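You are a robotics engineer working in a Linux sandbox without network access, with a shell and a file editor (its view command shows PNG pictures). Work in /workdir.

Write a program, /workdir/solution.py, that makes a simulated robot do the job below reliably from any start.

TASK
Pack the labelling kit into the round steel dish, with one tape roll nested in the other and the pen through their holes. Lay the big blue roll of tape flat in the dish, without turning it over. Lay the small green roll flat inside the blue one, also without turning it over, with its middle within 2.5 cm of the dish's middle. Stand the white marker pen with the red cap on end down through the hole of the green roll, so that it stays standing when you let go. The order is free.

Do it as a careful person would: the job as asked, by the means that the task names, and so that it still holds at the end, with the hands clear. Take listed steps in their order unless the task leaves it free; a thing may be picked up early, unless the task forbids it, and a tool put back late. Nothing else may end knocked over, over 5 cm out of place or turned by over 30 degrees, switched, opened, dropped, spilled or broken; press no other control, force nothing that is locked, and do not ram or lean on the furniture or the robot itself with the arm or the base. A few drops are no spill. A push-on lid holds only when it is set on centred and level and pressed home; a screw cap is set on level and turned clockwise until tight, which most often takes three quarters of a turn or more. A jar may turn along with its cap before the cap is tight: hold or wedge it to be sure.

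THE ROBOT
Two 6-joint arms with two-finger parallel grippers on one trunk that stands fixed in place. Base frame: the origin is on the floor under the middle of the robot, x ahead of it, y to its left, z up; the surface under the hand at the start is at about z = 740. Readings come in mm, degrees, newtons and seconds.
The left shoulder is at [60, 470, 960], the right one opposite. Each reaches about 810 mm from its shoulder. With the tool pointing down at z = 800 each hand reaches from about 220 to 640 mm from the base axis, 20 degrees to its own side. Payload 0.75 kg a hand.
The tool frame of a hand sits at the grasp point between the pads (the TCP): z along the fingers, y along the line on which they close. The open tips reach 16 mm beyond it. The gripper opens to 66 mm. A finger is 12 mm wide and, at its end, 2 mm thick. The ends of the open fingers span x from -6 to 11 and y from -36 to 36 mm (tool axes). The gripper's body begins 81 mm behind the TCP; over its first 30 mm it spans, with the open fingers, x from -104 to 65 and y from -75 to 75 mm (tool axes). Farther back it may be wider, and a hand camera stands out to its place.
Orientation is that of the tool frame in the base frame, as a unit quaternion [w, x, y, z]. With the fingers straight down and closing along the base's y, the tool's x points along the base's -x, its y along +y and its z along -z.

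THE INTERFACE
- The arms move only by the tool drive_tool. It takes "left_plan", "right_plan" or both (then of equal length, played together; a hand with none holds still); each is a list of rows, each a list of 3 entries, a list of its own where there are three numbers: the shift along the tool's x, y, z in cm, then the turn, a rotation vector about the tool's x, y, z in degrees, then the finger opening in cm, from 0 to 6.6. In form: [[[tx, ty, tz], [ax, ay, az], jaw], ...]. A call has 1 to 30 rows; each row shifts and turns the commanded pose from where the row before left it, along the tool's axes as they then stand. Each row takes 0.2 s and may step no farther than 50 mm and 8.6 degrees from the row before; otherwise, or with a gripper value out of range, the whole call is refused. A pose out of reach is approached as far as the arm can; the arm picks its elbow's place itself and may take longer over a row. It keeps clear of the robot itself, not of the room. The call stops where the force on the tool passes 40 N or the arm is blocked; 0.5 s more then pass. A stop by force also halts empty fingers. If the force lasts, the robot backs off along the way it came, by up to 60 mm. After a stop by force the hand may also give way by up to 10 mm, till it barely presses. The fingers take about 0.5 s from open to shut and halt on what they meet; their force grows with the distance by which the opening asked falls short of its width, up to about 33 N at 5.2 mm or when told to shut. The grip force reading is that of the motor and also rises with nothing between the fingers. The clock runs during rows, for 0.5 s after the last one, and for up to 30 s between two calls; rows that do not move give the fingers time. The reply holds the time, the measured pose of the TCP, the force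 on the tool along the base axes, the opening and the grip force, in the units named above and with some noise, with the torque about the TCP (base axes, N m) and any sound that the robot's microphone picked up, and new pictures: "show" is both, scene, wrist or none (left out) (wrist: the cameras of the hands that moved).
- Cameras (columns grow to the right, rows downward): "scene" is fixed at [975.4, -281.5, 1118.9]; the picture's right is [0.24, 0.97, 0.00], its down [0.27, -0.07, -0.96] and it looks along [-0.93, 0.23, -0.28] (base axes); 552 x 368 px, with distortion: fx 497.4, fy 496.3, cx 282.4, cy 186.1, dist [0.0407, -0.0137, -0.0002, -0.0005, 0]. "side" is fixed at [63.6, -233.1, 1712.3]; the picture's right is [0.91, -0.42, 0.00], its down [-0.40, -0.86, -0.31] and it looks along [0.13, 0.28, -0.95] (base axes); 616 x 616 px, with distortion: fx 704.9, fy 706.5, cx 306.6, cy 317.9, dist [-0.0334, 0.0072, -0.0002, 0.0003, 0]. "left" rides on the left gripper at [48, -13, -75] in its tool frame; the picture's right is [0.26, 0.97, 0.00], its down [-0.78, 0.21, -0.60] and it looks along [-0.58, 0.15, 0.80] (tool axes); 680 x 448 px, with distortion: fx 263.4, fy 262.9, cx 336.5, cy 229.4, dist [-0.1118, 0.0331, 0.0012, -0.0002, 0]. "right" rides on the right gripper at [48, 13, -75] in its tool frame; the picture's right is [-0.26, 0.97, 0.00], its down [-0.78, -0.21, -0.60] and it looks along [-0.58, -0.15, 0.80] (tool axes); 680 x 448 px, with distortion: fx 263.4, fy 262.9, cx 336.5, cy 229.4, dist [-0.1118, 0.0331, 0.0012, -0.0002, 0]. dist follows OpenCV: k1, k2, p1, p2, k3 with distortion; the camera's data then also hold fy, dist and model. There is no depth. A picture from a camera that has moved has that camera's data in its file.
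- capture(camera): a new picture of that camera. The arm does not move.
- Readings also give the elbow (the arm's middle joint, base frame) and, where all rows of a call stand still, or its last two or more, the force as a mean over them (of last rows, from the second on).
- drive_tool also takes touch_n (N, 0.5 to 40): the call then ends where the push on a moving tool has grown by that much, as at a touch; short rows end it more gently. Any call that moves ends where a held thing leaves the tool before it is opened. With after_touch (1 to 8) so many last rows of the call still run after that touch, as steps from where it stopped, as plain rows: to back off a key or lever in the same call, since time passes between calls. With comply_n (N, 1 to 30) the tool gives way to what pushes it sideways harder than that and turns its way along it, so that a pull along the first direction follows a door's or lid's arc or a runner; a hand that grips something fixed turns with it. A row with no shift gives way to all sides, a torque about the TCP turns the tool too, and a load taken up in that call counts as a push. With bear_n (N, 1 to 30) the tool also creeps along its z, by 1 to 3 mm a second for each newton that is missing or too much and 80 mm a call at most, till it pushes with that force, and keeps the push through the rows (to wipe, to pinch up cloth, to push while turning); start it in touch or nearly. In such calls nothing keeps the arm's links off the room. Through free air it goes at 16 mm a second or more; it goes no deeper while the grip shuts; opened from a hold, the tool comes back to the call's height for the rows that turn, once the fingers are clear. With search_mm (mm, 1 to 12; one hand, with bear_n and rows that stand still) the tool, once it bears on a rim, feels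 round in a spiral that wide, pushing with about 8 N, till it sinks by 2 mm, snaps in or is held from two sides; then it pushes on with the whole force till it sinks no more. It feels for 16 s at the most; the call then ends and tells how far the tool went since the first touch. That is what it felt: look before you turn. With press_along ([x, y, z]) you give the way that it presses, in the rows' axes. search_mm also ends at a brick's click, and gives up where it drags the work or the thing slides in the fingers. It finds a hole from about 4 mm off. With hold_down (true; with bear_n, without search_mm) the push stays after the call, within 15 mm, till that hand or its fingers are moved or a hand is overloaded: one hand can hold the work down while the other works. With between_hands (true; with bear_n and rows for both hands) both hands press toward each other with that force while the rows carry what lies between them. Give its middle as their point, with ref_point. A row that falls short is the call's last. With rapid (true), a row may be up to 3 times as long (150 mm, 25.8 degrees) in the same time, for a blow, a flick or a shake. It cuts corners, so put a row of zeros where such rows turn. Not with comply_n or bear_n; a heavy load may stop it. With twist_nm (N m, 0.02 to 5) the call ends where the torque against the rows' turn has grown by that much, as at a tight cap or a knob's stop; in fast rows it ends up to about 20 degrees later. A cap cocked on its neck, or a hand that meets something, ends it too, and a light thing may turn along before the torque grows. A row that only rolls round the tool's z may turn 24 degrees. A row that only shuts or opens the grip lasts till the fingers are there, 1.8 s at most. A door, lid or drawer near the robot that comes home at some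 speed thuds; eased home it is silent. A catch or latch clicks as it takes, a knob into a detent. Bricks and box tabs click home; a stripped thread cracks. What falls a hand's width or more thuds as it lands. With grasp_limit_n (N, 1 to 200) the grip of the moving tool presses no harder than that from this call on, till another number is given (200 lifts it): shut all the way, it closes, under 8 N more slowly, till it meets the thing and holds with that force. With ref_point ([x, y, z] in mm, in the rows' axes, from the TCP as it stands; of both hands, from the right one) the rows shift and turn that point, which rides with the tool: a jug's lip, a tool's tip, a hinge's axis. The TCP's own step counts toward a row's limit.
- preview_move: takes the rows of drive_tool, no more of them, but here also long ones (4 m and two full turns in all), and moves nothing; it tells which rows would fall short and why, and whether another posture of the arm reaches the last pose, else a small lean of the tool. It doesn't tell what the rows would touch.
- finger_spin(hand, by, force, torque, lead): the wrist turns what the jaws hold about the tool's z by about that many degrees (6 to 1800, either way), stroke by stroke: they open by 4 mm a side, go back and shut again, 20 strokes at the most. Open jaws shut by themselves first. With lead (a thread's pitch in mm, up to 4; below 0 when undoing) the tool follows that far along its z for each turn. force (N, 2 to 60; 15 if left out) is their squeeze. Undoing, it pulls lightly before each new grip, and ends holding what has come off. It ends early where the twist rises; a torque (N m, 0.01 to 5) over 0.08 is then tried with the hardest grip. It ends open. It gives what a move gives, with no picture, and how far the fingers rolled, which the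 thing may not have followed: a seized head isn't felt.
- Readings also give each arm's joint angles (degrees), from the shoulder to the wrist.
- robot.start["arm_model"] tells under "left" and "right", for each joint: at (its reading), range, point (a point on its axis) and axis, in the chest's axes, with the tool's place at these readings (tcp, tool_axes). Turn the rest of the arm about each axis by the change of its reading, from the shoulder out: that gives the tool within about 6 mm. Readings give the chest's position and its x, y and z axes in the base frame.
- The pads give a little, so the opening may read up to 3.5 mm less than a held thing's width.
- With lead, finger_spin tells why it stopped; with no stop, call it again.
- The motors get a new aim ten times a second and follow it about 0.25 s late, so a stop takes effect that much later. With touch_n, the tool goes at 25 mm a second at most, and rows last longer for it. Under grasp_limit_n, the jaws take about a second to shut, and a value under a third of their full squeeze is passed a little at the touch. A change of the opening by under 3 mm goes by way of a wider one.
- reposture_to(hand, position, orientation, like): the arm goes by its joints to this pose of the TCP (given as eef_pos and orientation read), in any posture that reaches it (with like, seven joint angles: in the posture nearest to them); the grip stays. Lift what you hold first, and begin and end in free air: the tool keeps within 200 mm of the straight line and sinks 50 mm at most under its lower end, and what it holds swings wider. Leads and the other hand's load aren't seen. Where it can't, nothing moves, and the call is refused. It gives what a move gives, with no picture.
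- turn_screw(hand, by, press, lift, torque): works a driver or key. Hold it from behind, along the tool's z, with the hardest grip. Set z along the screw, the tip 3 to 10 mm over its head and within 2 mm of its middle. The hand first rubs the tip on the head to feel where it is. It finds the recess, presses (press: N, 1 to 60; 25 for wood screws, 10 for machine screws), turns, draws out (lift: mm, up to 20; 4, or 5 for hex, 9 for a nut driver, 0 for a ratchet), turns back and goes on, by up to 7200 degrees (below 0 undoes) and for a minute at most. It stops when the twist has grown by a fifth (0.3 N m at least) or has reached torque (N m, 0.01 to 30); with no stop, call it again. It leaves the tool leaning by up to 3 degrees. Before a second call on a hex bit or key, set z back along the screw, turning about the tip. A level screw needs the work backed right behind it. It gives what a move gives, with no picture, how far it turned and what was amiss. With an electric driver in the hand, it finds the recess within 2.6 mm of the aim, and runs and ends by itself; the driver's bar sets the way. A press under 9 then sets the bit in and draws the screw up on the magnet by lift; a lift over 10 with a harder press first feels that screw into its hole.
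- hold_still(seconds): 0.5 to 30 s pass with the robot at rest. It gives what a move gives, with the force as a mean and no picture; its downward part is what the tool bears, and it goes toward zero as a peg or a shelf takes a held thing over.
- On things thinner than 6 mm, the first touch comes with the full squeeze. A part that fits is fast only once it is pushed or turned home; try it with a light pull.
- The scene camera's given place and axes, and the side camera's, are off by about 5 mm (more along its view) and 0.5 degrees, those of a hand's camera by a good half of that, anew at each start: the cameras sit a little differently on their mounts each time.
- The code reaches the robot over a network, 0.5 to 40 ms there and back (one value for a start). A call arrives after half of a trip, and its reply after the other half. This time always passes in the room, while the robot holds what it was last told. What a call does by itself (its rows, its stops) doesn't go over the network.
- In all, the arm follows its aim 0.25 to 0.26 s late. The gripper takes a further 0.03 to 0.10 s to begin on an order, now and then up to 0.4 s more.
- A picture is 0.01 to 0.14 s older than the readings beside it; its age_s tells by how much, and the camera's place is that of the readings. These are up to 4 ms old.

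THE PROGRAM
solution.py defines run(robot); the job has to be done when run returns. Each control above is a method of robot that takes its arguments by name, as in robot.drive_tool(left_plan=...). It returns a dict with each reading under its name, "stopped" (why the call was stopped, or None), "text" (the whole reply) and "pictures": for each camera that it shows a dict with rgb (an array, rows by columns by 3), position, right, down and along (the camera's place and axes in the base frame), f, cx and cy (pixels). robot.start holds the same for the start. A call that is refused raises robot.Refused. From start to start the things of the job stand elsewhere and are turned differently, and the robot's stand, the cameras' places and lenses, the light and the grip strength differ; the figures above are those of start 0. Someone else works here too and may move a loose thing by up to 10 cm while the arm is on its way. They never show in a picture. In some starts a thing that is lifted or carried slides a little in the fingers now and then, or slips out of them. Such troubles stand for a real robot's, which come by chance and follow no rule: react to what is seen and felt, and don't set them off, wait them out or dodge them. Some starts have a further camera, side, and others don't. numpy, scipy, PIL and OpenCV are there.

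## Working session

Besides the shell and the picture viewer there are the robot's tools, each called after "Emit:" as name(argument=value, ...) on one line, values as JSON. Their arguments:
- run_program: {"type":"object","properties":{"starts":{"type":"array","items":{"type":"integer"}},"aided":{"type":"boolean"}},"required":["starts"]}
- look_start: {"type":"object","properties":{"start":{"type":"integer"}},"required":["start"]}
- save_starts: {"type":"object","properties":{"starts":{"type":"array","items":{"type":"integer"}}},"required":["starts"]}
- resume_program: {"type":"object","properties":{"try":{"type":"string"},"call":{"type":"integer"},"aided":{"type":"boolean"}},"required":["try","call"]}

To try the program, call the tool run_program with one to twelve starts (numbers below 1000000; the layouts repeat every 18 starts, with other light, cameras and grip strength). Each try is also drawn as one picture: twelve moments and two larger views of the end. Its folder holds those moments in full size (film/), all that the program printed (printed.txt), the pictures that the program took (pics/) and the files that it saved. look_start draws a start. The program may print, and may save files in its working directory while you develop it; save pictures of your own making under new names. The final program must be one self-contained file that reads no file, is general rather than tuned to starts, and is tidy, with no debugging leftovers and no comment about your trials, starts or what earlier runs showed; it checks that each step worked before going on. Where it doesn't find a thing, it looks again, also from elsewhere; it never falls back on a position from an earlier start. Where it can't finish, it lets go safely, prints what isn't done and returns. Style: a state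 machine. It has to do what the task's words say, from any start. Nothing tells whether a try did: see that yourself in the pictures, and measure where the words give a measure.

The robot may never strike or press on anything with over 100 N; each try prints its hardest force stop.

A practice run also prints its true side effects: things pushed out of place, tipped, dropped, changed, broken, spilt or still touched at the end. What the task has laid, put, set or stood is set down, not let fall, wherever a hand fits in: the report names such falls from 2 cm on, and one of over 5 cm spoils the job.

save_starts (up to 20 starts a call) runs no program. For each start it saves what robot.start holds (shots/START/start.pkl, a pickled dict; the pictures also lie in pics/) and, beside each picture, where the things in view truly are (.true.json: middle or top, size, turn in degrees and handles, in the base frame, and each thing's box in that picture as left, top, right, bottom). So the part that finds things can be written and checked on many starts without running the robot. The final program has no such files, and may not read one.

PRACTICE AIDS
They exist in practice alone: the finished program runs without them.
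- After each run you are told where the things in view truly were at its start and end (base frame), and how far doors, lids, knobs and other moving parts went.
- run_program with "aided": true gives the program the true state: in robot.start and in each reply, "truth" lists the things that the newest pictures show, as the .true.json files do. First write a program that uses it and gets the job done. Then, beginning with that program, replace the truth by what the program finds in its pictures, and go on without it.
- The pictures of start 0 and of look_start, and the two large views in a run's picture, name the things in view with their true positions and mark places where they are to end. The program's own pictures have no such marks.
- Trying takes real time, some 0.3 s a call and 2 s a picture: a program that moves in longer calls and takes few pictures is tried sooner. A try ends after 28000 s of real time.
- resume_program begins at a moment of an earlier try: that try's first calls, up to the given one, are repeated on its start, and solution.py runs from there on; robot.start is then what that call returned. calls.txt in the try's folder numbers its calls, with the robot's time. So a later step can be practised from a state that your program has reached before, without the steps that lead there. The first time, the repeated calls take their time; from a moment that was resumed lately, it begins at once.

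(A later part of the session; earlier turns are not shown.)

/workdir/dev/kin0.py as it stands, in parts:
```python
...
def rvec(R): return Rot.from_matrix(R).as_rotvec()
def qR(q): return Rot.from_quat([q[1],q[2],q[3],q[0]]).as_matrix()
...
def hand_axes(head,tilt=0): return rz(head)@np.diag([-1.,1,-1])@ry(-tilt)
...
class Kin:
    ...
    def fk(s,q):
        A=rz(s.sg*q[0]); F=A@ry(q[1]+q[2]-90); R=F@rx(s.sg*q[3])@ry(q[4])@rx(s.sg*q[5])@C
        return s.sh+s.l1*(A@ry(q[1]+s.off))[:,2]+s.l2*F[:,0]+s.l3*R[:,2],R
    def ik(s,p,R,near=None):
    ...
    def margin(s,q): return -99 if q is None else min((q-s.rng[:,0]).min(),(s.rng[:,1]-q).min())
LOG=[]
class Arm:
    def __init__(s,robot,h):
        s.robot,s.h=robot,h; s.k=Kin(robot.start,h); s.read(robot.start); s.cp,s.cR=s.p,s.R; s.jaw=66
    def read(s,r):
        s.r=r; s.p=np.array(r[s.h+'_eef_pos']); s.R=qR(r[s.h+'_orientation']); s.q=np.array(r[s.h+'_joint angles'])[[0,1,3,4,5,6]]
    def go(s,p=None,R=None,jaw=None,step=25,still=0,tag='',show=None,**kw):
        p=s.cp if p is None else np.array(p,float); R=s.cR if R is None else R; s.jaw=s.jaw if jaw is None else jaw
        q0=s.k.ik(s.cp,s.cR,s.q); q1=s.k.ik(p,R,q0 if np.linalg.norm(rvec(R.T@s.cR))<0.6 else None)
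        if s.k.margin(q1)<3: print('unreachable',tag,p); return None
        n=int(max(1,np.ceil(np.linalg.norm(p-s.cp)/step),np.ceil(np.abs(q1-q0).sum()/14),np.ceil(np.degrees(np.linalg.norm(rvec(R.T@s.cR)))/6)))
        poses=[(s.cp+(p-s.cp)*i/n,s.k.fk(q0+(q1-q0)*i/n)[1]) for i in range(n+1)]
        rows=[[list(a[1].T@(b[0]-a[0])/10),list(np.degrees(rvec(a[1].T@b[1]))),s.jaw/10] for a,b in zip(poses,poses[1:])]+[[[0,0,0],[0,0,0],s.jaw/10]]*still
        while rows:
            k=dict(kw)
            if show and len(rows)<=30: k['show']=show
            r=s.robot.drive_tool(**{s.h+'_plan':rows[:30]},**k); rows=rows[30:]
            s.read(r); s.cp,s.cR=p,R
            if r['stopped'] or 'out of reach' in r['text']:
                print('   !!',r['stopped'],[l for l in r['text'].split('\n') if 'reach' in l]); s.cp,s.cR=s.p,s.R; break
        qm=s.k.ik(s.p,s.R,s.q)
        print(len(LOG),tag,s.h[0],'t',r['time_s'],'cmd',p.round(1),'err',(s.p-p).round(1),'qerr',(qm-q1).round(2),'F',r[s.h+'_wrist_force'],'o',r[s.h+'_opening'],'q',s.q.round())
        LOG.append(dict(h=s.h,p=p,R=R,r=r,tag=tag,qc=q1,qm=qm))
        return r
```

```bash
cd /workdir; cut -c1-125 runs/003_start9/printed.txt | sed 's/ r t / /; s/  */ /g' | head -88
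```

```text
11.229610615596059 305.8208952965772 299.9702151881083 199.71802622697834 [61.17933036 21.08566092 62.10871817 -0.13177974 97
11.228555176332224 305.80498687889315 299.98083272102565 199.7157480020041 [32.90138149 1.8042501 97.85351819 0.02287229 8
0 l t 3.4 cmd [ 300. 350. 1000.] err [ 0.6 -0.9 -2.8] qerr [-0.49 0.72 -0.1 0.83 0.01 -0.9 ] F [12.1, -6.5, 4.1] o 66.1
1 arrive 5.7 cmd [ 338. -109. 860.] err [ 0. -3.7 2.3] qerr [-0.11 -0.68 0.58 -0.57 0.15 0.57] F [-6.4, -9.6, 1.9] 
2 wait 7.3 cmd [ 338. -109. 860.] err [ 0.3 -3.1 1.7] qerr [-0.18 -0.5 0.41 -0.28 0.17 0.2 ] F [-5.1, -8.3, 2.7] o 
3 wait 8.8 cmd [ 338. -109. 860.] err [ 0.4 -2.7 1.8] qerr [-0.13 -0.49 0.39 -0.4 0.09 0.33] F [-4.6, -7.5, 1.6] o 
4 wait 10.4 cmd [ 338. -109. 860.] err [ 0.5 -2.3 1.9] qerr [-0.11 -0.44 0.29 -0.4 0.14 0.35] F [-4.0, -5.8, 2.0] o
5 corr 11.1 cmd [ 337.5 -106.7 858.1] err [ 0.3 -3.8 1.5] qerr [-0.1 -0.57 0.59 -0.75 0.05 0.65] F [-6.1, -8.8, 1.7
 miss [-0.2 -1.5 -0.4] [-0.2 -0.1 -0.1]
6 corr 11.9 cmd [ 337.7 -105.2 858.5] err [ 0.6 -4.3 0.4] qerr [-0.07 -0.45 0.65 -1.11 -0.04 0.97] F [-8.7, -13.5, 0.
 miss [ 0.3 -0.5 -1.1] [-0.2 -0.1 -0.1]
7 corr 12.6 cmd [ 337.4 -104.7 859.6] err [-0.1 -2.5 0.2] qerr [-0.05 -0.29 0.42 -0.45 -0.02 0.22] F [-9.4, -12.1, 0.
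 miss [-0.7 1.8 -0.2] [0.2 0.3 0.4]
8 corr 13.3 cmd [ 338.1 -106.5 859.8] err [ 0.5 -1.8 0.4] qerr [-0.05 -0.19 0.21 -0.46 0.05 0.16] F [-3.7, -5.2, 1.3
 miss [0.6 0.7 0.2] [ 0. -0. 0.1]
9 corr 14.1 cmd [ 337.5 -107.2 859.6] err [ 1.3 -1.1 0.6] qerr [-0.08 -0.06 -0.03 -0.46 0.13 0.07] F [1.1, 0.3, 1.4] 
 miss [0.8 0.7 0.2] [ 0. -0. 0.1]
target step [0, 0, 3]
10 corr 14.8 cmd [ 336.7 -107.9 862.4] err [ 1.5 -0.8 -2.4] qerr [-0.09 0.33 0.01 -0.43 -0.25 0.09] F [3.6, 4.3, -1.3
 miss [ 0.2 0.3 -3. ] [-0. 0.1 -0. ]
11 corr 15.6 cmd [ 336.5 -108.2 865.4] err [ 0.6 -1.6 -6. ] qerr [-0.04 0.8 -0.05 -0.47 -0.03 0.26] F [1.2, 0.8, -3.2
 miss [-0.9 -0.8 -3.6] [-0.5 0.4 -0.1]
12 corr 16.3 cmd [ 337.4 -107.4 869. ] err [-1. -2.8 -9.9] qerr [ 0.01 1.26 -0.08 -0.37 0.38 0.48] F [2.5, 3.0, -5.3
 miss [-1.6 -1.2 -3.9] [-0.6 0.6 -0.2]
13 corr 17.1 cmd [ 339. -106.2 872.9] err [ -1.9 -3.2 -12.6] qerr [ 0.11 1.62 -0.16 -0.49 0.63 0.5 ] F [3.9, 6.1, -
 miss [-0.9 -0.4 -2.7] [-0.5 0.2 0.1]
14 corr 17.8 cmd [ 339.9 -105.8 875.6] err [ -1.2 -1.9 -11.6] qerr [ 0.12 1.53 -0.16 -0.48 0.26 0.3 ] F [7.8, 11.6, 
 miss [0.7 1.3 1. ] [ 0.3 -0.3 0.2]
target step [3, 0, 0]
15 corr 18.6 cmd [ 342.2 -107.1 874.6] err [ -2.5 -2.7 -10.5] qerr [ 0.14 1.15 0.22 -0.33 0.14 0.01] F [-0.6, -0.2,
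 miss [-1.3 -0.8 1.1] [ 0.1 -0. 0.2]
16 corr 19.3 cmd [ 343.5 -106.3 873.5] err [-3. -4. -9.4] qerr [ 0.13 0.77 0.62 -0.45 -0.01 0.12] F [-0.3, -2.9, -3
 miss [-0.5 -1.3 1.1] [ 0.1 -0.1 -0.1]
17 corr 20.0 cmd [ 344. -105. 872.4] err [-2.4 -3.4 -5.9] qerr [ 0.04 0.36 0.57 -0.2 0.03 0.01] F [-7.4, -7.8, -3
 miss [0.6 0.6 3.5] [ 0.4 -0.1 -0.1]
18 corr 20.8 cmd [ 343.4 -105.6 868.9] err [-1. -2.5 -2.1] qerr [ 0.04 0. 0.39 -0.43 0.06 0.15] F [-4.1, -6.4, -0
 miss [1.4 0.9 3.8] [ 0.3 -0.4 -0. ]
19 corr 21.5 cmd [ 342. -106.5 865.1] err [ 0.4 -1.4 1.8] qerr [ 0.06 -0.34 0.16 -0.69 0.14 0.48] F [-3.8, -3.7, 3.
 miss [1.4 1.1 3.9] [ 0.3 -0.4 -0.2]
target step [-3, 3, -3]
20 corr 22.3 cmd [ 337.6 -104.6 858.2] err [ 1.6 -0.9 4.1] qerr [-0.06 -0.57 0.08 -0.6 0.09 0.46] F [-1.7, -4.6, 4.
 miss [1.2 0.5 2.3] [ 0.3 -0.2 -0.1]
21 corr 23.0 cmd [ 336.4 -105.1 855.9] err [2.3 0. 5.5] qerr [-0.07 -0.63 -0.1 -0.57 0.13 0.46] F [0.4, 0.7, 5.1] o 
 miss [0.7 0.9 1.4] [ 0.2 -0.1 -0. ]
22 corr 23.8 cmd [ 335.7 -106. 854.5] err [3. 1.4 6.2] qerr [-0.06 -0.62 -0.21 -0.51 -0.13 0.48] F [0.3, -1.2, 4.9] o
 miss [0.7 1.4 0.7] [ 0.3 -0.2 -0. ]
23 corr 24.6 cmd [ 335. -107.4 853.8] err [3. 2.2 6. ] qerr [-0.05 -0.55 -0.27 -0.33 -0.25 0.05] F [0.9, 1.3, 4.2] o 
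 miss [ 0. 0.8 -0.2] [ 0.1 -0. 0.3]
24 corr 25.4 cmd [ 335. -108.2 854. ] err [2.2 1.7 4.3] qerr [-0.05 -0.33 -0.33 -0.16 0. 0.02] F [2.1, 2.1, 3.2] o 
 miss [-0.8 -0.5 -1.7] [-0.3 0.4 -0.1]
25 ramp 26.1 cmd [ 335. -108.2 852. ] err [1.9 1.1 5.2] qerr [-0.01 -0.5 -0.25 -0.34 0.17 0.28] F [1.1, 1.1, 5.7] o 
26 ramp 26.9 cmd [ 335. -108.2 850. ] err [2.2 1.1 4.6] qerr [-0.07 -0.38 -0.35 -0.22 0.22 0.14] F [-0.2, 0.2, 5.7] o
27 ramp 27.6 cmd [ 335. -108.2 848. ] err [2.5 1.5 6.2] qerr [-0.09 -0.54 -0.42 -0.15 0.3 0.07] F [3.8, 3.9, 5.2] o 
28 ramp 28.3 cmd [ 335. -108.2 846. ] err [2.3 1.5 6. ] qerr [-0.02 -0.52 -0.42 -0.32 0.35 0.26] F [2.2, 2.2, 6.2] o 
29 ramp 29.1 cmd [ 335. -108.2 844. ] err [2.5 2. 6. ] qerr [-0. -0.44 -0.55 -0.33 0.4 0.28] F [3.2, 2.6, 6.0] o 
30 ramp 29.8 cmd [ 335. -108.2 846. ] err [2.1 1.4 2.9] qerr [-0.02 -0.21 -0.21 -0.34 -0.17 0.19] F [0.8, 0.4, 2.2] o 
31 ramp 30.6 cmd [ 335. -108.2 848. ] err [1.6 0.6 0.8] qerr [-0.06 0.03 -0.18 -0.2 -0.09 0.05] F [0.8, 1.3, 0.8] o 
32 ramp 31.3 cmd [ 335. -108.2 850. ] err [ 0.6 -0.5 -1.7] qerr [-0.03 0.26 -0.06 -0.24 -0.02 0.15] F [0.1, -1.5, -2.
33 ramp 32.0 cmd [ 335. -108.2 852. ] err [-0.1 -1.8 -3.8] qerr [-0.02 0.4 0.14 -0.36 -0.04 0.25] F [-1.0, -3.8, -3
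34 ramp 32.8 cmd [ 335. -108.2 854. ] err [-0.6 -2.4 -6. ] qerr [-0.05 0.67 0.14 -0.22 0.04 0.13] F [0.4, -1.2, -4.
35 ramp 33.5 cmd [ 335. -108.2 856. ] err [-1.2 -3.2 -7.9] qerr [-0.01 0.86 0.21 -0.35 0.11 0.31] F [-1.4, -1.6, -4
36 ramp 34.3 cmd [ 335. -108.2 858. ] err [-1.3 -3.3 -9.7] qerr [-0.01 1.03 0.35 -0.37 -0.2 0.33] F [2.3, 1.7, -6.0
37 ramp 35.0 cmd [ 335. -108.2 860. ] err [ -2. -4.3 -11.9] qerr [-0. 1.26 0.41 -0.39 -0.08 0.35] F [-1.6, -3.0,
38 ramp 35.8 cmd [ 336.5 -106.7 860. ] err [-2.4 -4.2 -9.8] qerr [ 0.01 0.86 0.62 -0.29 -0.21 0.3 ] F [-4.9, -5.7, -5
39 ramp 36.5 cmd [ 338. -105.2 860. ] err [-2.3 -3.6 -7.3] qerr [ 0.11 0.58 0.53 -0.5 -0.03 0.64] F [-5.4, -7.0, -5
40 ramp 37.3 cmd [ 339.5 -103.7 860. ] err [-2.7 -3.6 -5.2] qerr [ 0.13 0.25 0.63 -0.42 0.04 0.44] F [-6.7, -7.8, -3
41 ramp 38.0 cmd [ 341. -102.2 860. ] err [-2. -1.9 -1.6] qerr [ 0.16 -0.11 0.49 -0.35 -0.03 0.42] F [-8.6, -11.2, -
42 ramp 38.8 cmd [ 342.5 -100.7 860. ] err [-1.6 -1. 1.1] qerr [ 0.18 -0.43 0.48 -0.33 -0.13 0.37] F [-9.5, -12.6, 0
43 ramp 39.5 cmd [344. -99.2 860. ] err [-1.4 -1.2 1.2] qerr [ 0.14 -0.44 0.48 -0.31 -0.12 0.32] F [-10.7, -12.8, 0.2
44 ramp 40.2 cmd [ 342.5 -100.7 860. ] err [0.4 0.3 1. ] qerr [ 0.08 0.01 -0.24 -0.33 0.32 0.26] F [-1.7, -0.4, 0.7] 
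45 ramp 41.0 cmd [ 341. -102.2 860. ] err [1.5 1.2 0.1] qerr [ 0.08 0.35 -0.62 -0.47 0.42 0.39] F [5.4, 8.4, 2.1] o 
46 ramp 41.7 cmd [ 339.5 -103.7 860. ] err [ 1.2 0.6 -2.6] qerr [ 0.03 0.68 -0.61 -0.34 0.43 0.26] F [7.9, 9.4, 1.1]
47 ramp 42.5 cmd [ 338. -105.2 860. ] err [ 1.1 -0.3 -5.6] qerr [-0.04 0.98 -0.47 -0.3 0.24 0.18] F [8.1, 10.8, -0.
48 ramp 43.2 cmd [ 336.5 -106.7 860. ] err [ 0.9 -0.8 -7.8] qerr [-0.02 1.28 -0.51 -0.44 0.3 0.45] F [9.8, 11.8, -2.
49 ramp 44.0 cmd [ 335. -108.2 860. ] err [ 0.7 -1.2 -10.1] qerr [-0.07 1.62 -0.59 -0.28 0.4 0.19] F [11.3, 14.2,
50 ramp 44.7 cmd [ 333.5 -109.7 860. ] err [ 1.5 -0.7 -10.4] qerr [-0.12 1.79 -0.79 -0.26 0.43 0.13] F [10.8, 13.6,
51 ramp 45.5 cmd [ 332. -111.2 860. ] err [ 1.4 -1.2 -9.9] qerr [-0.15 1.67 -0.69 -0.25 0.45 0.09] F [11.1, 12.9, -4
52 ramp 46.2 cmd [ 330.5 -109.7 860. ] err [ 1.5 -2.2 -9.2] qerr [-0.27 1.41 -0.4 -0.16 0.25 -0.09] F [10.3, 12.2, -4
53 ramp 46.9 cmd [ 329. -108.2 860. ] err [ 0.9 -2.6 -9.4] qerr [-0.23 1.32 -0.21 -0.16 0.15 -0.04] F [9.1, 11.7, -4.
54 ramp 47.7 cmd [ 327.5 -106.7 860. ] err [ 0.4 -2.6 -9.1] qerr [-0.18 1.24 -0.16 -0.17 0.18 0.02] F [5.0, 6.4, -4.8
55 ramp 48.4 cmd [ 326. -105.2 860. ] err [ 0.6 -3.1 -9.1] qerr [-0.24 1.2 -0.08 -0.14 0.14 -0.07] F [4.9, 4.7, -4.5
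56 ramp 49.2 cmd [ 324.5 -103.7 860. ] err [ 0.1 -3. -9. ] qerr [-0.14 1.11 0.06 -0.28 0. 0.24] F [4.6, 4.8, -3.5
57 ramp 49.9 cmd [ 323. -102.2 860. ] err [ 0.2 -3.6 -8.8] qerr [-0.2 1.02 0.16 -0.26 -0.01 0.16] F [3.7, 4.7, -3.6
58 ramp 50.6 cmd [ 324.5 -103.7 860. ] err [-1.4 -2. -8.7] qerr [ 0.11 1.07 0.05 -0.36 0.06 0.55] F [5.2, 8.8, -3.5
59 ramp 51.4 cmd [ 326. -105.2 860. ] err [-1.7 -1.3 -8.8] qerr [ 0.24 1.18 -0.1 -0.53 0.19 0.68] F [4.1, 8.4, -4.0
60 ramp 52.1 cmd [ 327.5 -106.7 860. ] err [-1.3 -1.2 -8.4] qerr [ 0.2 1.18 -0.19 -0.5 0.26 0.46] F [4.3, 8.2, -3.4
61 ramp 52.9 cmd [ 329. -108.2 860. ] err [-1.5 -0.9 -8.6] qerr [ 0.25 1.22 -0.21 -0.53 0.24 0.53] F [4.4, 8.5, -3.7
62 ramp 53.6 cmd [ 330.5 -109.7 860. ] err [-0.8 -1. -8.4] qerr [ 0.17 1.25 -0.31 -0.53 0.31 0.6 ] F [7.9, 11.9, -3.
```

```bash
cd /workdir; head -2 runs/003_start9/printed.txt; cd dev; python3 - <<'E'
s=open('kin0.py').read()
s=s[:s.index('LOG=[]')]
s+='''
LOG=[]
class Arm:
    def __init__(s,robot,h):
        s.robot,s.h=robot,h; s.k=Kin(robot.start,h); s.q=np.array(robot.start[h+'_joint angles'])[[0,1,3,4,5,6]]
        s.read(robot.start); s.cp,s.cR=s.p,s.R; s.jaw=66
        s.band=np.array([[.2,1.2,.5,.5,.3,.5],[.2,.55,.5,.5,.3,.5]])
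    def read(s,r):
        s.r=r; s.p=np.array(r[s.h+'_eef_pos']); s.R=qR(r[s.h+'_orientation']); s.q=s.k.ik(s.p,s.R,np.array(r[s.h+'_joint angles'])[[0,1,3,4,5,6]])
    def play(s,qs,jaws,show=None,**kw):
        poses=[(s.cp,s.cR)]+[s.k.fk(q) for q in qs]
        rows=[[list(a[1].T@(b[0]-a[0])/10),list(np.degrees(rvec(a[1].T@b[1]))),j/10] for a,b,j in zip(poses,poses[1:],jaws)]
        while rows:
            k=dict(kw)
            if show and len(rows)<=30: k['show']=show
            r=s.robot.drive_tool(**{s.h+'_plan':rows[:30]},**k); rows=rows[30:]
            s.read(r); s.cp,s.cR=poses[-1]
            if r['stopped'] or 'out of reach' in r['text']:
                print('   !!',r['stopped'],[l for l in r['text'].split('\\n') if 'reach' in l]); s.cp,s.cR=s.p,s.R; break
        return r
    def go(s,p=None,R=None,jaw=None,step=25,tag='',show=None,learn=True,joint=False,**kw):
        p=s.p if p is None else np.array(p,float); R=s.R if R is None else R; s.jaw=s.jaw if jaw is None else jaw
        q0=s.q; p0=s.p; q1=s.k.ik(p,R,q0 if np.linalg.norm(rvec(R.T@s.R))<0.6 else None)
        if s.k.margin(q1)<3: print('unreachable',tag,p); return None
        n=int(max(1,np.ceil(np.linalg.norm(p-p0)/step),np.ceil(np.abs(q1-q0).max()/6),np.ceil(np.degrees(np.linalg.norm(rvec(R.T@s.R)))/5)))
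        if joint: n=int(np.ceil(np.abs(q1-q0).sum()/6))
        Q=[q0]
        for i in range(1,n+1):
            q=q0+(q1-q0)*i/n
            Q.append(q if joint else s.k.ik(p0+(p-p0)*i/n,s.k.fk(q)[1],q))
        Q=np.array(Q); d=np.diff(Q,axis=0)
        way=np.clip(d*n/0.15,-1,1)
        push=way*np.where(way>0,s.band[1],s.band[0])
        qs=list(Q[1:]+push); qs+=[qs[-1]]*2+[q1]
        r=s.play(qs,[s.jaw]*len(qs),show,**kw)
        miss=q1-s.q
        if learn and not r['stopped']:
            for j in range(6):
                if abs(way[-1,j])==1: 
                    k=int(way[-1,j]>0); s.band[k,j]=np.clip(s.band[k,j]+0.6*miss[j]*way[-1,j],0,2.5)
        print(len(LOG),tag,s.h[0],'t',r['time_s'],'to',p.round(),'err',(s.p-p).round(1),np.degrees(rvec(s.R@R.T)).round(1),'miss',miss.round(2),'o',r[s.h+'_opening'],'q',s.q.round())
        LOG.append(dict(h=s.h,p=p,R=R,r=r,tag=tag,q0=q0,q1=q1,qm=s.q,band=s.band.copy()))
        return r
'''
open('kin1.py','w').write(s)
E
cat > ex3.py <<'E'
def run(robot):
    np.set_printoptions(suppress=True,linewidth=200)
    T={t['name']:t for t in robot.start['truth']}
    L,Rr=Arm(robot,'left'),Arm(robot,'right')
    d=np.array(T['steel parts dish']['centre']); b=np.array(T['masking tape']['centre']); g=np.array(T['insulating tape']['centre']); pn=np.array(T['marker pen']['centre'])
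    L.go([300,350,1000],hand_axes(0))
    for A,c,hd in ((Rr,g,45),(L,b,-45)):
        P=np.array([c[0],c[1],870.]); R=hand_axes(hd,10)
        A.go(P,R,tag='arrive',show='wrist')
        for dv in ([0,0,0],[0,0,0],[3,3,0],[-3,3,0],[-3,-3,0],[3,-3,0],[0,0,4],[0,0,-30],[0,0,0],[0,0,30]):
            P=P+dv; A.go(P,R,tag=str(dv),show='wrist',step=10)
        for h,t in ((0,0),(0,30),(0,60),(60,10),(-60,10),(0,-20)):
            R=hand_axes(hd+h,t); P=np.array([c[0],c[1],760])-R[:,2]*110+R[:,0]*(-10)+[0,0,max(0,t-20)*1.5]
            A.go(P,R,tag='view %d %d'%(h,t),show='wrist')
        A.go([300,np.sign(c[1])*350,1000],hand_axes(0))
    yaw=T['marker pen']['yaw']
    for dy in (90,0):
        hd=(yaw+dy+45+90)%180-90-45
        L.go([pn[0],pn[1],900],hand_axes(hd))
        L.go([pn[0],pn[1],850],hand_axes(hd),show='wrist',tag='pen')
        L.go([pn[0],pn[1],805],hand_axes(hd),show='wrist',tag='pen')
        L.go([pn[0],pn[1],900],hand_axes(hd))
    print(L.band,Rr.band)
    pickle.dump(dict(start=robot.start,log=LOG),open('log.pkl','wb'))
E
cat kin1.py ex3.py > ../solution.py
```

```text
11.229610615596059 305.8208952965772 299.9702151881083 199.71802622697834 [61.17933036 21.08566092 62.10871817 -0.13177974 97.51845979 61.16290028] [61.1 21.1 62.   0.  97.6 61. ] [0.18184414 0.04288242 0.44859438]
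11.228555176332224 305.80498687889315 299.98083272102565 199.7157480020041 [32.90138149  1.8042501  97.85351819  0.02287229 81.01002071 32.89767577] [32.8  1.9 97.8  0.1 81.1 32.7] [ 0.20390826 -0.31537673 -0.32744116]
```

Emit:
run_program(starts=[3,9], aided=true)

```text
start 3: the program ran to its end; ended at 115 s after 47 calls; force stops 0; side effects: none; picture: runs/004_start3/film.png
truly, at the start (base frame, mm): masking tape middle [331.0, 282.0, 752.0], turned -66.0 degrees; steel parts dish middle [303.0, 5.0, 761.0], turned 56.0 degrees; insulating tape middle [398.0, -246.0, 749.0], turned 96.0 degrees; parts dish top [303.0, 5.0, 754.0], turned 56.0 degrees; marker pen middle [435.0, 160.0, 749.0], turned -90.0 degrees; dial cord pulley middle [497.0, 215.0, 756.0], turned to 0.0 degrees (shut 0.0, open 360.0); three pulley bracket middle [505.0, 212.0, 753.0], turned -90.0 degrees; dial cord pulley middle [507.0, 233.0, 744.0], turned to -0.0 degrees (shut 0.0, open 360.0); sorting tray middle [528.0, -35.0, 750.0], turned -90.0 degrees; snapped dial cord middle [547.0, 254.0, 751.0]; pulled tuning knob middle [530.0, -300.0, 749.0], turned -90.0 degrees; dial cord spring middle [564.0, 273.0, 742.0], turned -19.0 degrees; pulled tone knob middle [515.0, -355.0, 749.0], turned -10.0 degrees; 8 mm pan head screw middle [592.0, 246.0, 742.0], turned -72.0 degrees; 13 mm flat washer middle [523.0, 329.0, 740.0], turned -39.0 degrees; snapped dial cord middle [600.0, 252.0, 748.0]
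truly, at the end (base frame, mm): masking tape middle [331.0, 282.0, 752.0], turned -66.0 degrees; steel parts dish middle [303.0, 5.0, 761.0], turned 56.0 degrees; insulating tape middle [398.0, -246.0, 749.0], turned 96.0 degrees; parts dish top [303.0, 5.0, 754.0], turned 56.0 degrees; marker pen middle [410.0, 256.0, 749.0], turned -91.0 degrees; dial cord pulley middle [497.0, 215.0, 756.0], turned to 0.0 degrees (shut 0.0, open 360.0); three pulley bracket middle [505.0, 212.0, 753.0], turned -90.0 degrees; dial cord pulley middle [506.0, 217.0, 747.0], turned to -0.0 degrees (shut 0.0, open 360.0); dial cord pulley middle [507.0, 233.0, 744.0], turned to -0.0 degrees (shut 0.0, open 360.0); 6 mm pan head screw middle [546.0, 241.0, 742.0], turned -158.0 degrees; snapped dial cord middle [547.0, 254.0, 751.0]; 6 mm pan head screw middle [568.0, 257.0, 742.0], turned 88.0 degrees; 6 mm pan head screw middle [572.0, 252.0, 742.0], turned 72.0 degrees; dial cord spring middle [564.0, 273.0, 742.0], turned -19.0 degrees; 8 mm pan head screw middle [592.0, 246.0, 742.0], turned -72.0 degrees; snapped dial cord middle [600.0, 252.0, 748.0]
truly, parts that move: dial cord pulley turns from 0 (shut) to 360 (open) degrees: 0 at the start, 0 to 0 on the way, 0 at the end; dial cord pulley turns from 0 (shut) to 360 (open) degrees: -0 at the start, -0 to -0 on the way, -0 at the end; dial cord pulley turns from 0 (shut) to 360 (open) degrees: -0 at the start, -0 to -0 on the way, -0 at the end; dial cord pulley turns from 0 (shut) to 360 (open) degrees: -0 at the start, -0 to -0 on the way, -0 at the end; bath start button slides from 0 (shut) to 2 (open) mm: -0 at the start, -0 to -0 on the way, -0 at the end; dial cord pulley turns from 0 (shut) to 360 (open) degrees: -0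 at the start, -0 to -0 on the way, -0 at the end; dial cord pulley turns from 0 (shut) to 360 (open) degrees: 0 at the start, 0 to 0 on the way, 0 at the end
  !! None ['left hand out of reach, approached as far as the arm can: row 13 (row 13: joint 4 at its end (1 is at the shoulder); short by 10.0 mm and 5.0 degrees)']
32 view 0 60 l t 76.1 to [267. 346. 884.] err [  4.  -12.6   1.7] [ 9.8 -3.2  7.1] miss [ -33.71    7.09    0.86  119.43  -75.32 -146.6 ] o 66.0 q [  35.  -22.  174. -175.   28.  166.]
33 view 60 10 l t 83.4 to [322. 280. 870.] err [-3.2  4.6 -9.3] [0.7 1.  0.3] miss [ 0.29 -1.02 -0.87  0.04  0.69 -0.14] o 66.0 q [ 41.   3. 128. -12.  45.  64.]
34 view -60 10 l t 89.5 to [333. 291. 870.] err [-0.4  2.6 -4.3] [0.1 0.9 0.2] miss [ 0.59 -0.75 -0.05 -0.45 -0.14  0.62] o 66.0 q [ 27.   5. 124.  13.  50. -87.]
35 view 0 -20 l t 93.7 to [364. 249. 860.] err [-1.8  0.  -3.5] [ 0.1  0.4 -0.2] miss [-0.09 -0.34 -0.29 -0.14  0.26  0.21] o 66.0 q [37. 27. 95. -3. 79. -7.]
36  l t 96.8 to [ 300.  350. 1000.] err [-1.2  2.9 -1.2] [-0.3  0.3  0.5] miss [ 0.79  0.3  -0.51 -0.47  0.05  0.43] o 66.0 q [ 26. -16. 119.   0.  77.  26.]
37  l t 100.1 to [435. 160. 900.] err [-2.1  0.8 -3.8] [0.2 0.5 0.3] miss [-0.04 -0.16 -0.48 -0.12  0.15 -0.34] o 66.0 q [40. 30. 78.  0. 72. 40.]
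38 pen l t 101.7 to [435. 160. 850.] err [ 1.5  0.8 -5.7] [-0.2 -0.1  0.3] miss [ 0.23 -0.46 -0.38 -0.12  1.07 -0.07] o 66.0 q [39. 34. 82.  0. 64. 40.]
39 pen l t 103.2 to [435. 160. 805.] err [ 1.3 -2.4 -0.8] [-0.5 -0.5  0.1] miss [-0.1  -0.13  0.07 -0.07  0.71 -0.17] o 66.0 q [40. 38. 84.  0. 58. 40.]
40  l t 105.1 to [435. 160. 900.] err [-0.5  2.3 -7.7] [0.3 0.6 0.5] miss [ 0.21 -0.58 -0.56 -0.11  0.48 -0.21] o 66.0 q [39. 30. 78.  0. 72. 40.]
41  l t 110.1 to [435. 160. 900.] err [-1.4  1.8 -6.1] [ 0.3  0.5 -0. ] miss [ 0.08 -0.35 -0.63 -0.06  0.4   0.1 ] o 66.0 q [ 39.  30.  79.   0.  72. -51.]
42 pen l t 111.6 to [435. 160. 850.] err [ 1.3 -0.3 -2.8] [-0.1 -0.1 -0. ] miss [ 0.07 -0.38  0.09 -0.01  0.4   0.08] o 66.0 q [ 40.  34.  82.   0.  64. -51.]
43 pen l t 113.1 to [435. 160. 805.] err [ 1.7 -0.7  2. ] [-0.6 -0.6 -0. ] miss [ 0.1   0.37 -0.27 -0.09  0.69  0.14] o 66.0 q [ 39.  37.  84.   0.  58. -51.]
44  l t 115.1 to [435. 160. 900.] err [ 0.  -0.4 -0.1] [-0.   0.2 -0. ] miss [ 0.01 -0.14  0.22 -0.11 -0.2   0.04] o 66.0 q [ 40.  30.  78.   0.  73. -50.]
[[1.49461765 1.20074238 1.89905085 0.15881526 0.36180104 0.10456622]
 [0.27250817 0.77065499 0.         0.         1.07075624 0.1796775 ]] [[1.69864016 1.49690671 1.00298143 0.01206614 2.06887247 0.08520484]
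 [0.28684889 0.5555228  1.31005331 0.27596856 0.2852257  0.38529837]]

start 9: the program ran to its end; ended at 107 s after 44 calls; force stops 0; side effects: none; picture: runs/004_start9/film.png
truly, at the start (base frame, mm): masking tape middle [281.0, 284.0, 752.0], turned -152.0 degrees; steel parts dish middle [338.0, -79.0, 761.0], turned -94.0 degrees; insulating tape middle [342.0, -303.0, 749.0], turned 32.0 degrees; parts dish top [338.0, -79.0, 754.0], turned -94.0 degrees; marker pen middle [372.0, 121.0, 749.0], turned 107.0 degrees; pulled tuning knob middle [480.0, -350.0, 749.0], turned -90.0 degrees; pulled tone knob middle [465.0, -405.0, 749.0], turned -10.0 degrees; pulled tone knob middle [515.0, -395.0, 749.0], turned -50.0 degrees; tuner circuit board middle [580.0, -275.0, 749.0], turned -82.0 degrees; sorting tray middle [478.0, -85.0, 750.0], turned -90.0 degrees; dial cord pulley middle [447.0, 165.0, 756.0], turned to 0.0 degrees (shut 0.0, open 360.0); three pulley bracket middle [455.0, 162.0, 753.0], turned -90.0 degrees; dial cord pulley middle [456.0, 167.0, 747.0], turned to -0.0 degrees (shut 0.0, open 360.0); dial cord pulley middle [457.0, 183.0, 744.0], turned to -0.0 degrees (shut 0.0, open 360.0); sponge middle [420.0, -570.0, 756.0]; snapped dial cord middle [497.0, 204.0, 751.0]
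truly, at the end (base frame, mm): masking tape middle [281.0, 284.0, 752.0], turned -152.0 degrees; steel parts dish middle [338.0, -79.0, 761.0], turned -94.0 degrees; insulating tape middle [342.0, -303.0, 749.0], turned 32.0 degrees; parts dish top [338.0, -79.0, 754.0], turned -94.0 degrees; marker pen middle [372.0, 121.0, 749.0], turned 107.0 degrees; dial cord pulley middle [447.0, 165.0, 756.0], turned to 0.0 degrees (shut 0.0, open 360.0); three pulley bracket middle [455.0, 162.0, 753.0], turned -90.0 degrees; dial cord pulley middle [456.0, 167.0, 747.0], turned to -0.0 degrees (shut 0.0, open 360.0); dial cord pulley middle [457.0, 183.0, 744.0], turned to -0.0 degrees (shut 0.0, open 360.0); snapped dial cord middle [497.0, 204.0, 751.0]; 6 mm pan head screw middle [496.0, 191.0, 742.0], turned -158.0 degrees; 5 mm pan head screw middle [486.0, 213.0, 742.0], turned -81.0 degrees; 6 mm pan head screw middle [489.0, 218.0, 742.0], turned -65.0 degrees; split washer middle [479.0, 234.0, 740.0], turned -28.0 degrees; 5 mm pan head screw middle [494.0, 221.0, 742.0], turned 14.0 degrees; 5 mm pan head screw middle [470.0, 245.0, 742.0], turned 107.0 degrees
truly, parts that move: dial cord pulley turns from 0 (shut) to 360 (open) degrees: 0 at the start, 0 to 0 on the way, 0 at the end; dial cord pulley turns from 0 (shut) to 360 (open) degrees: -0 at the start, -0 to -0 on the way, -0 at the end; dial cord pulley turns from 0 (shut) to 360 (open) degrees: -0 at the start, -0 to -0 on the way, -0 at the end; dial cord pulley turns from 0 (shut) to 360 (open) degrees: 0 at the start, 0 to 0 on the way, 0 at the end; dial cord pulley turns from 0 (shut) to 360 (open) degrees: -0 at the start, -0 to -0 on the way, -0 at the end
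.5 -1.8  1.1] [-0.2  0.1  0.2] miss [-0.06 -0.07  0.36 -0.28 -0.22 -0.11] o 66.1 q [ 40.   1. 128.   0.  51.  -5.]
31 view 0 30 l t 70.2 to [248. 317. 875.] err [ 0.1 -1.   1.3] [-0.5  0.1  0.2] miss [ 0.15  0.22  0.08 -1.22 -0.2   0.87] o 66.1 q [ 35. -25. 159.  18.  17. -26.]
unreachable view 0 60 [217.17456598 347.82543402 883.66025404]
32 view 60 10 l t 74.8 to [272. 282. 870.] err [-0.8 -0.4 -0.3] [-0.2 -0.1  0.2] miss [-0.16  0.08 -0.17  0.04  0.21 -0.45] o 66.1 q [ 48.  -4. 135. -13.  45.  72.]
33 view -60 10 l t 81.2 to [283. 293. 870.] err [-2.8 -0.5 -1.2] [-0.4  0.7  0.1] miss [ 0.1  -0.09 -0.28 -0.93 -0.14  0.6 ] o 66.1 q [ 32.  -3. 134.  14.  47. -83.]
34 view 0 -20 l t 85.2 to [314. 251. 860.] err [-0.2 -1.   0.4] [-0.   0.1  0. ] miss [-0.09 -0.06  0.16 -0.1  -0.15 -0.04] o 66.1 q [ 42.  20. 105.  -1.  75.  -3.]
35  l t 88.4 to [ 300.  350. 1000.] err [ 0.3 -0.4 -2.5] [-0.7  0.5  0.5] miss [ 0.56 -0.26 -0.25 -0.84  0.41  0.29] o 66.1 q [ 26. -16. 119.   1.  77.  26.]
36  l t 91.7 to [372. 121. 900.] err [-1.   1.1 -1.6] [0.2 0.4 0.2] miss [ 0.07 -0.08 -0.2  -0.17 -0.11 -0.12] o 66.1 q [48. 26. 84.  0. 70. 65.]
37 pen l t 93.3 to [372. 121. 850.] err [-0.8 -0.1  1.4] [-0.1  0.2  0.1] miss [ 0.03  0.19 -0.03 -0.29 -0.19  0.03] o 66.1 q [48. 30. 88.  0. 62. 65.]
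38 pen l t 94.8 to [372. 121. 805.] err [ 0.   0.  -0.7] [-0.3 -0.2  0.2] miss [ 0.04  0.12 -0.38 -0.11  0.62 -0.15] o 66.1 q [48. 35. 90.  0. 55. 65.]
39  l t 96.8 to [372. 121. 900.] err [-2.2  1.8 -3.4] [0.6 0.6 0. ] miss [-0.05 -0.25 -0.29 -0.01 -0.29 -0.07] o 66.1 q [48. 27. 84.  0. 70. 65.]
40  l t 101.8 to [372. 121. 900.] err [-0.3 -1.1  0.1] [-0.1  0.4 -0. ] miss [ 0.05 -0.21  0.36 -0.41 -0.31  0.19] o 66.1 q [ 48.  26.  83.   0.  70. -25.]
41 pen l t 103.6 to [372. 121. 850.] err [ 0.9 -0.4  1.3] [-0.1  0.1  0.4] miss [ 0.1  -0.02  0.32 -0.13 -0.27 -0.25] o 66.1 q [ 48.  30.  87.   0.  63. -25.]
42 pen l t 105.2 to [372. 121. 805.] err [ 0.8 -2.1  0.6] [-0.3  0.   0.2] miss [-0.01 -0.18  0.48 -0.24 -0.14 -0.12] o 66.1 q [ 48.  35.  89.   0.  56. -25.]
43  l t 107.1 to [372. 121. 900.] err [ 0.1  1.2 -3.4] [ 0.6  0.4 -0. ] miss [ 0.07 -0.54  0.21  0.09 -0.38  0.05] o 66.1 q [ 48.  27.  84.  -0.  70. -25.]
[[0.         1.37016738 0.25945077 2.44558186 0.64247412 0.0740078 ]
 [0.1438341  0.85972496 0.48030942 0.         0.         1.96845928]] [[0.07647583 0.94455358 0.2976455  0.64544423 0.31218571 0.04215515]
 [0.13462112 0.53111329 0.32067298 0.         0.27206068 0.43173485]]
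```

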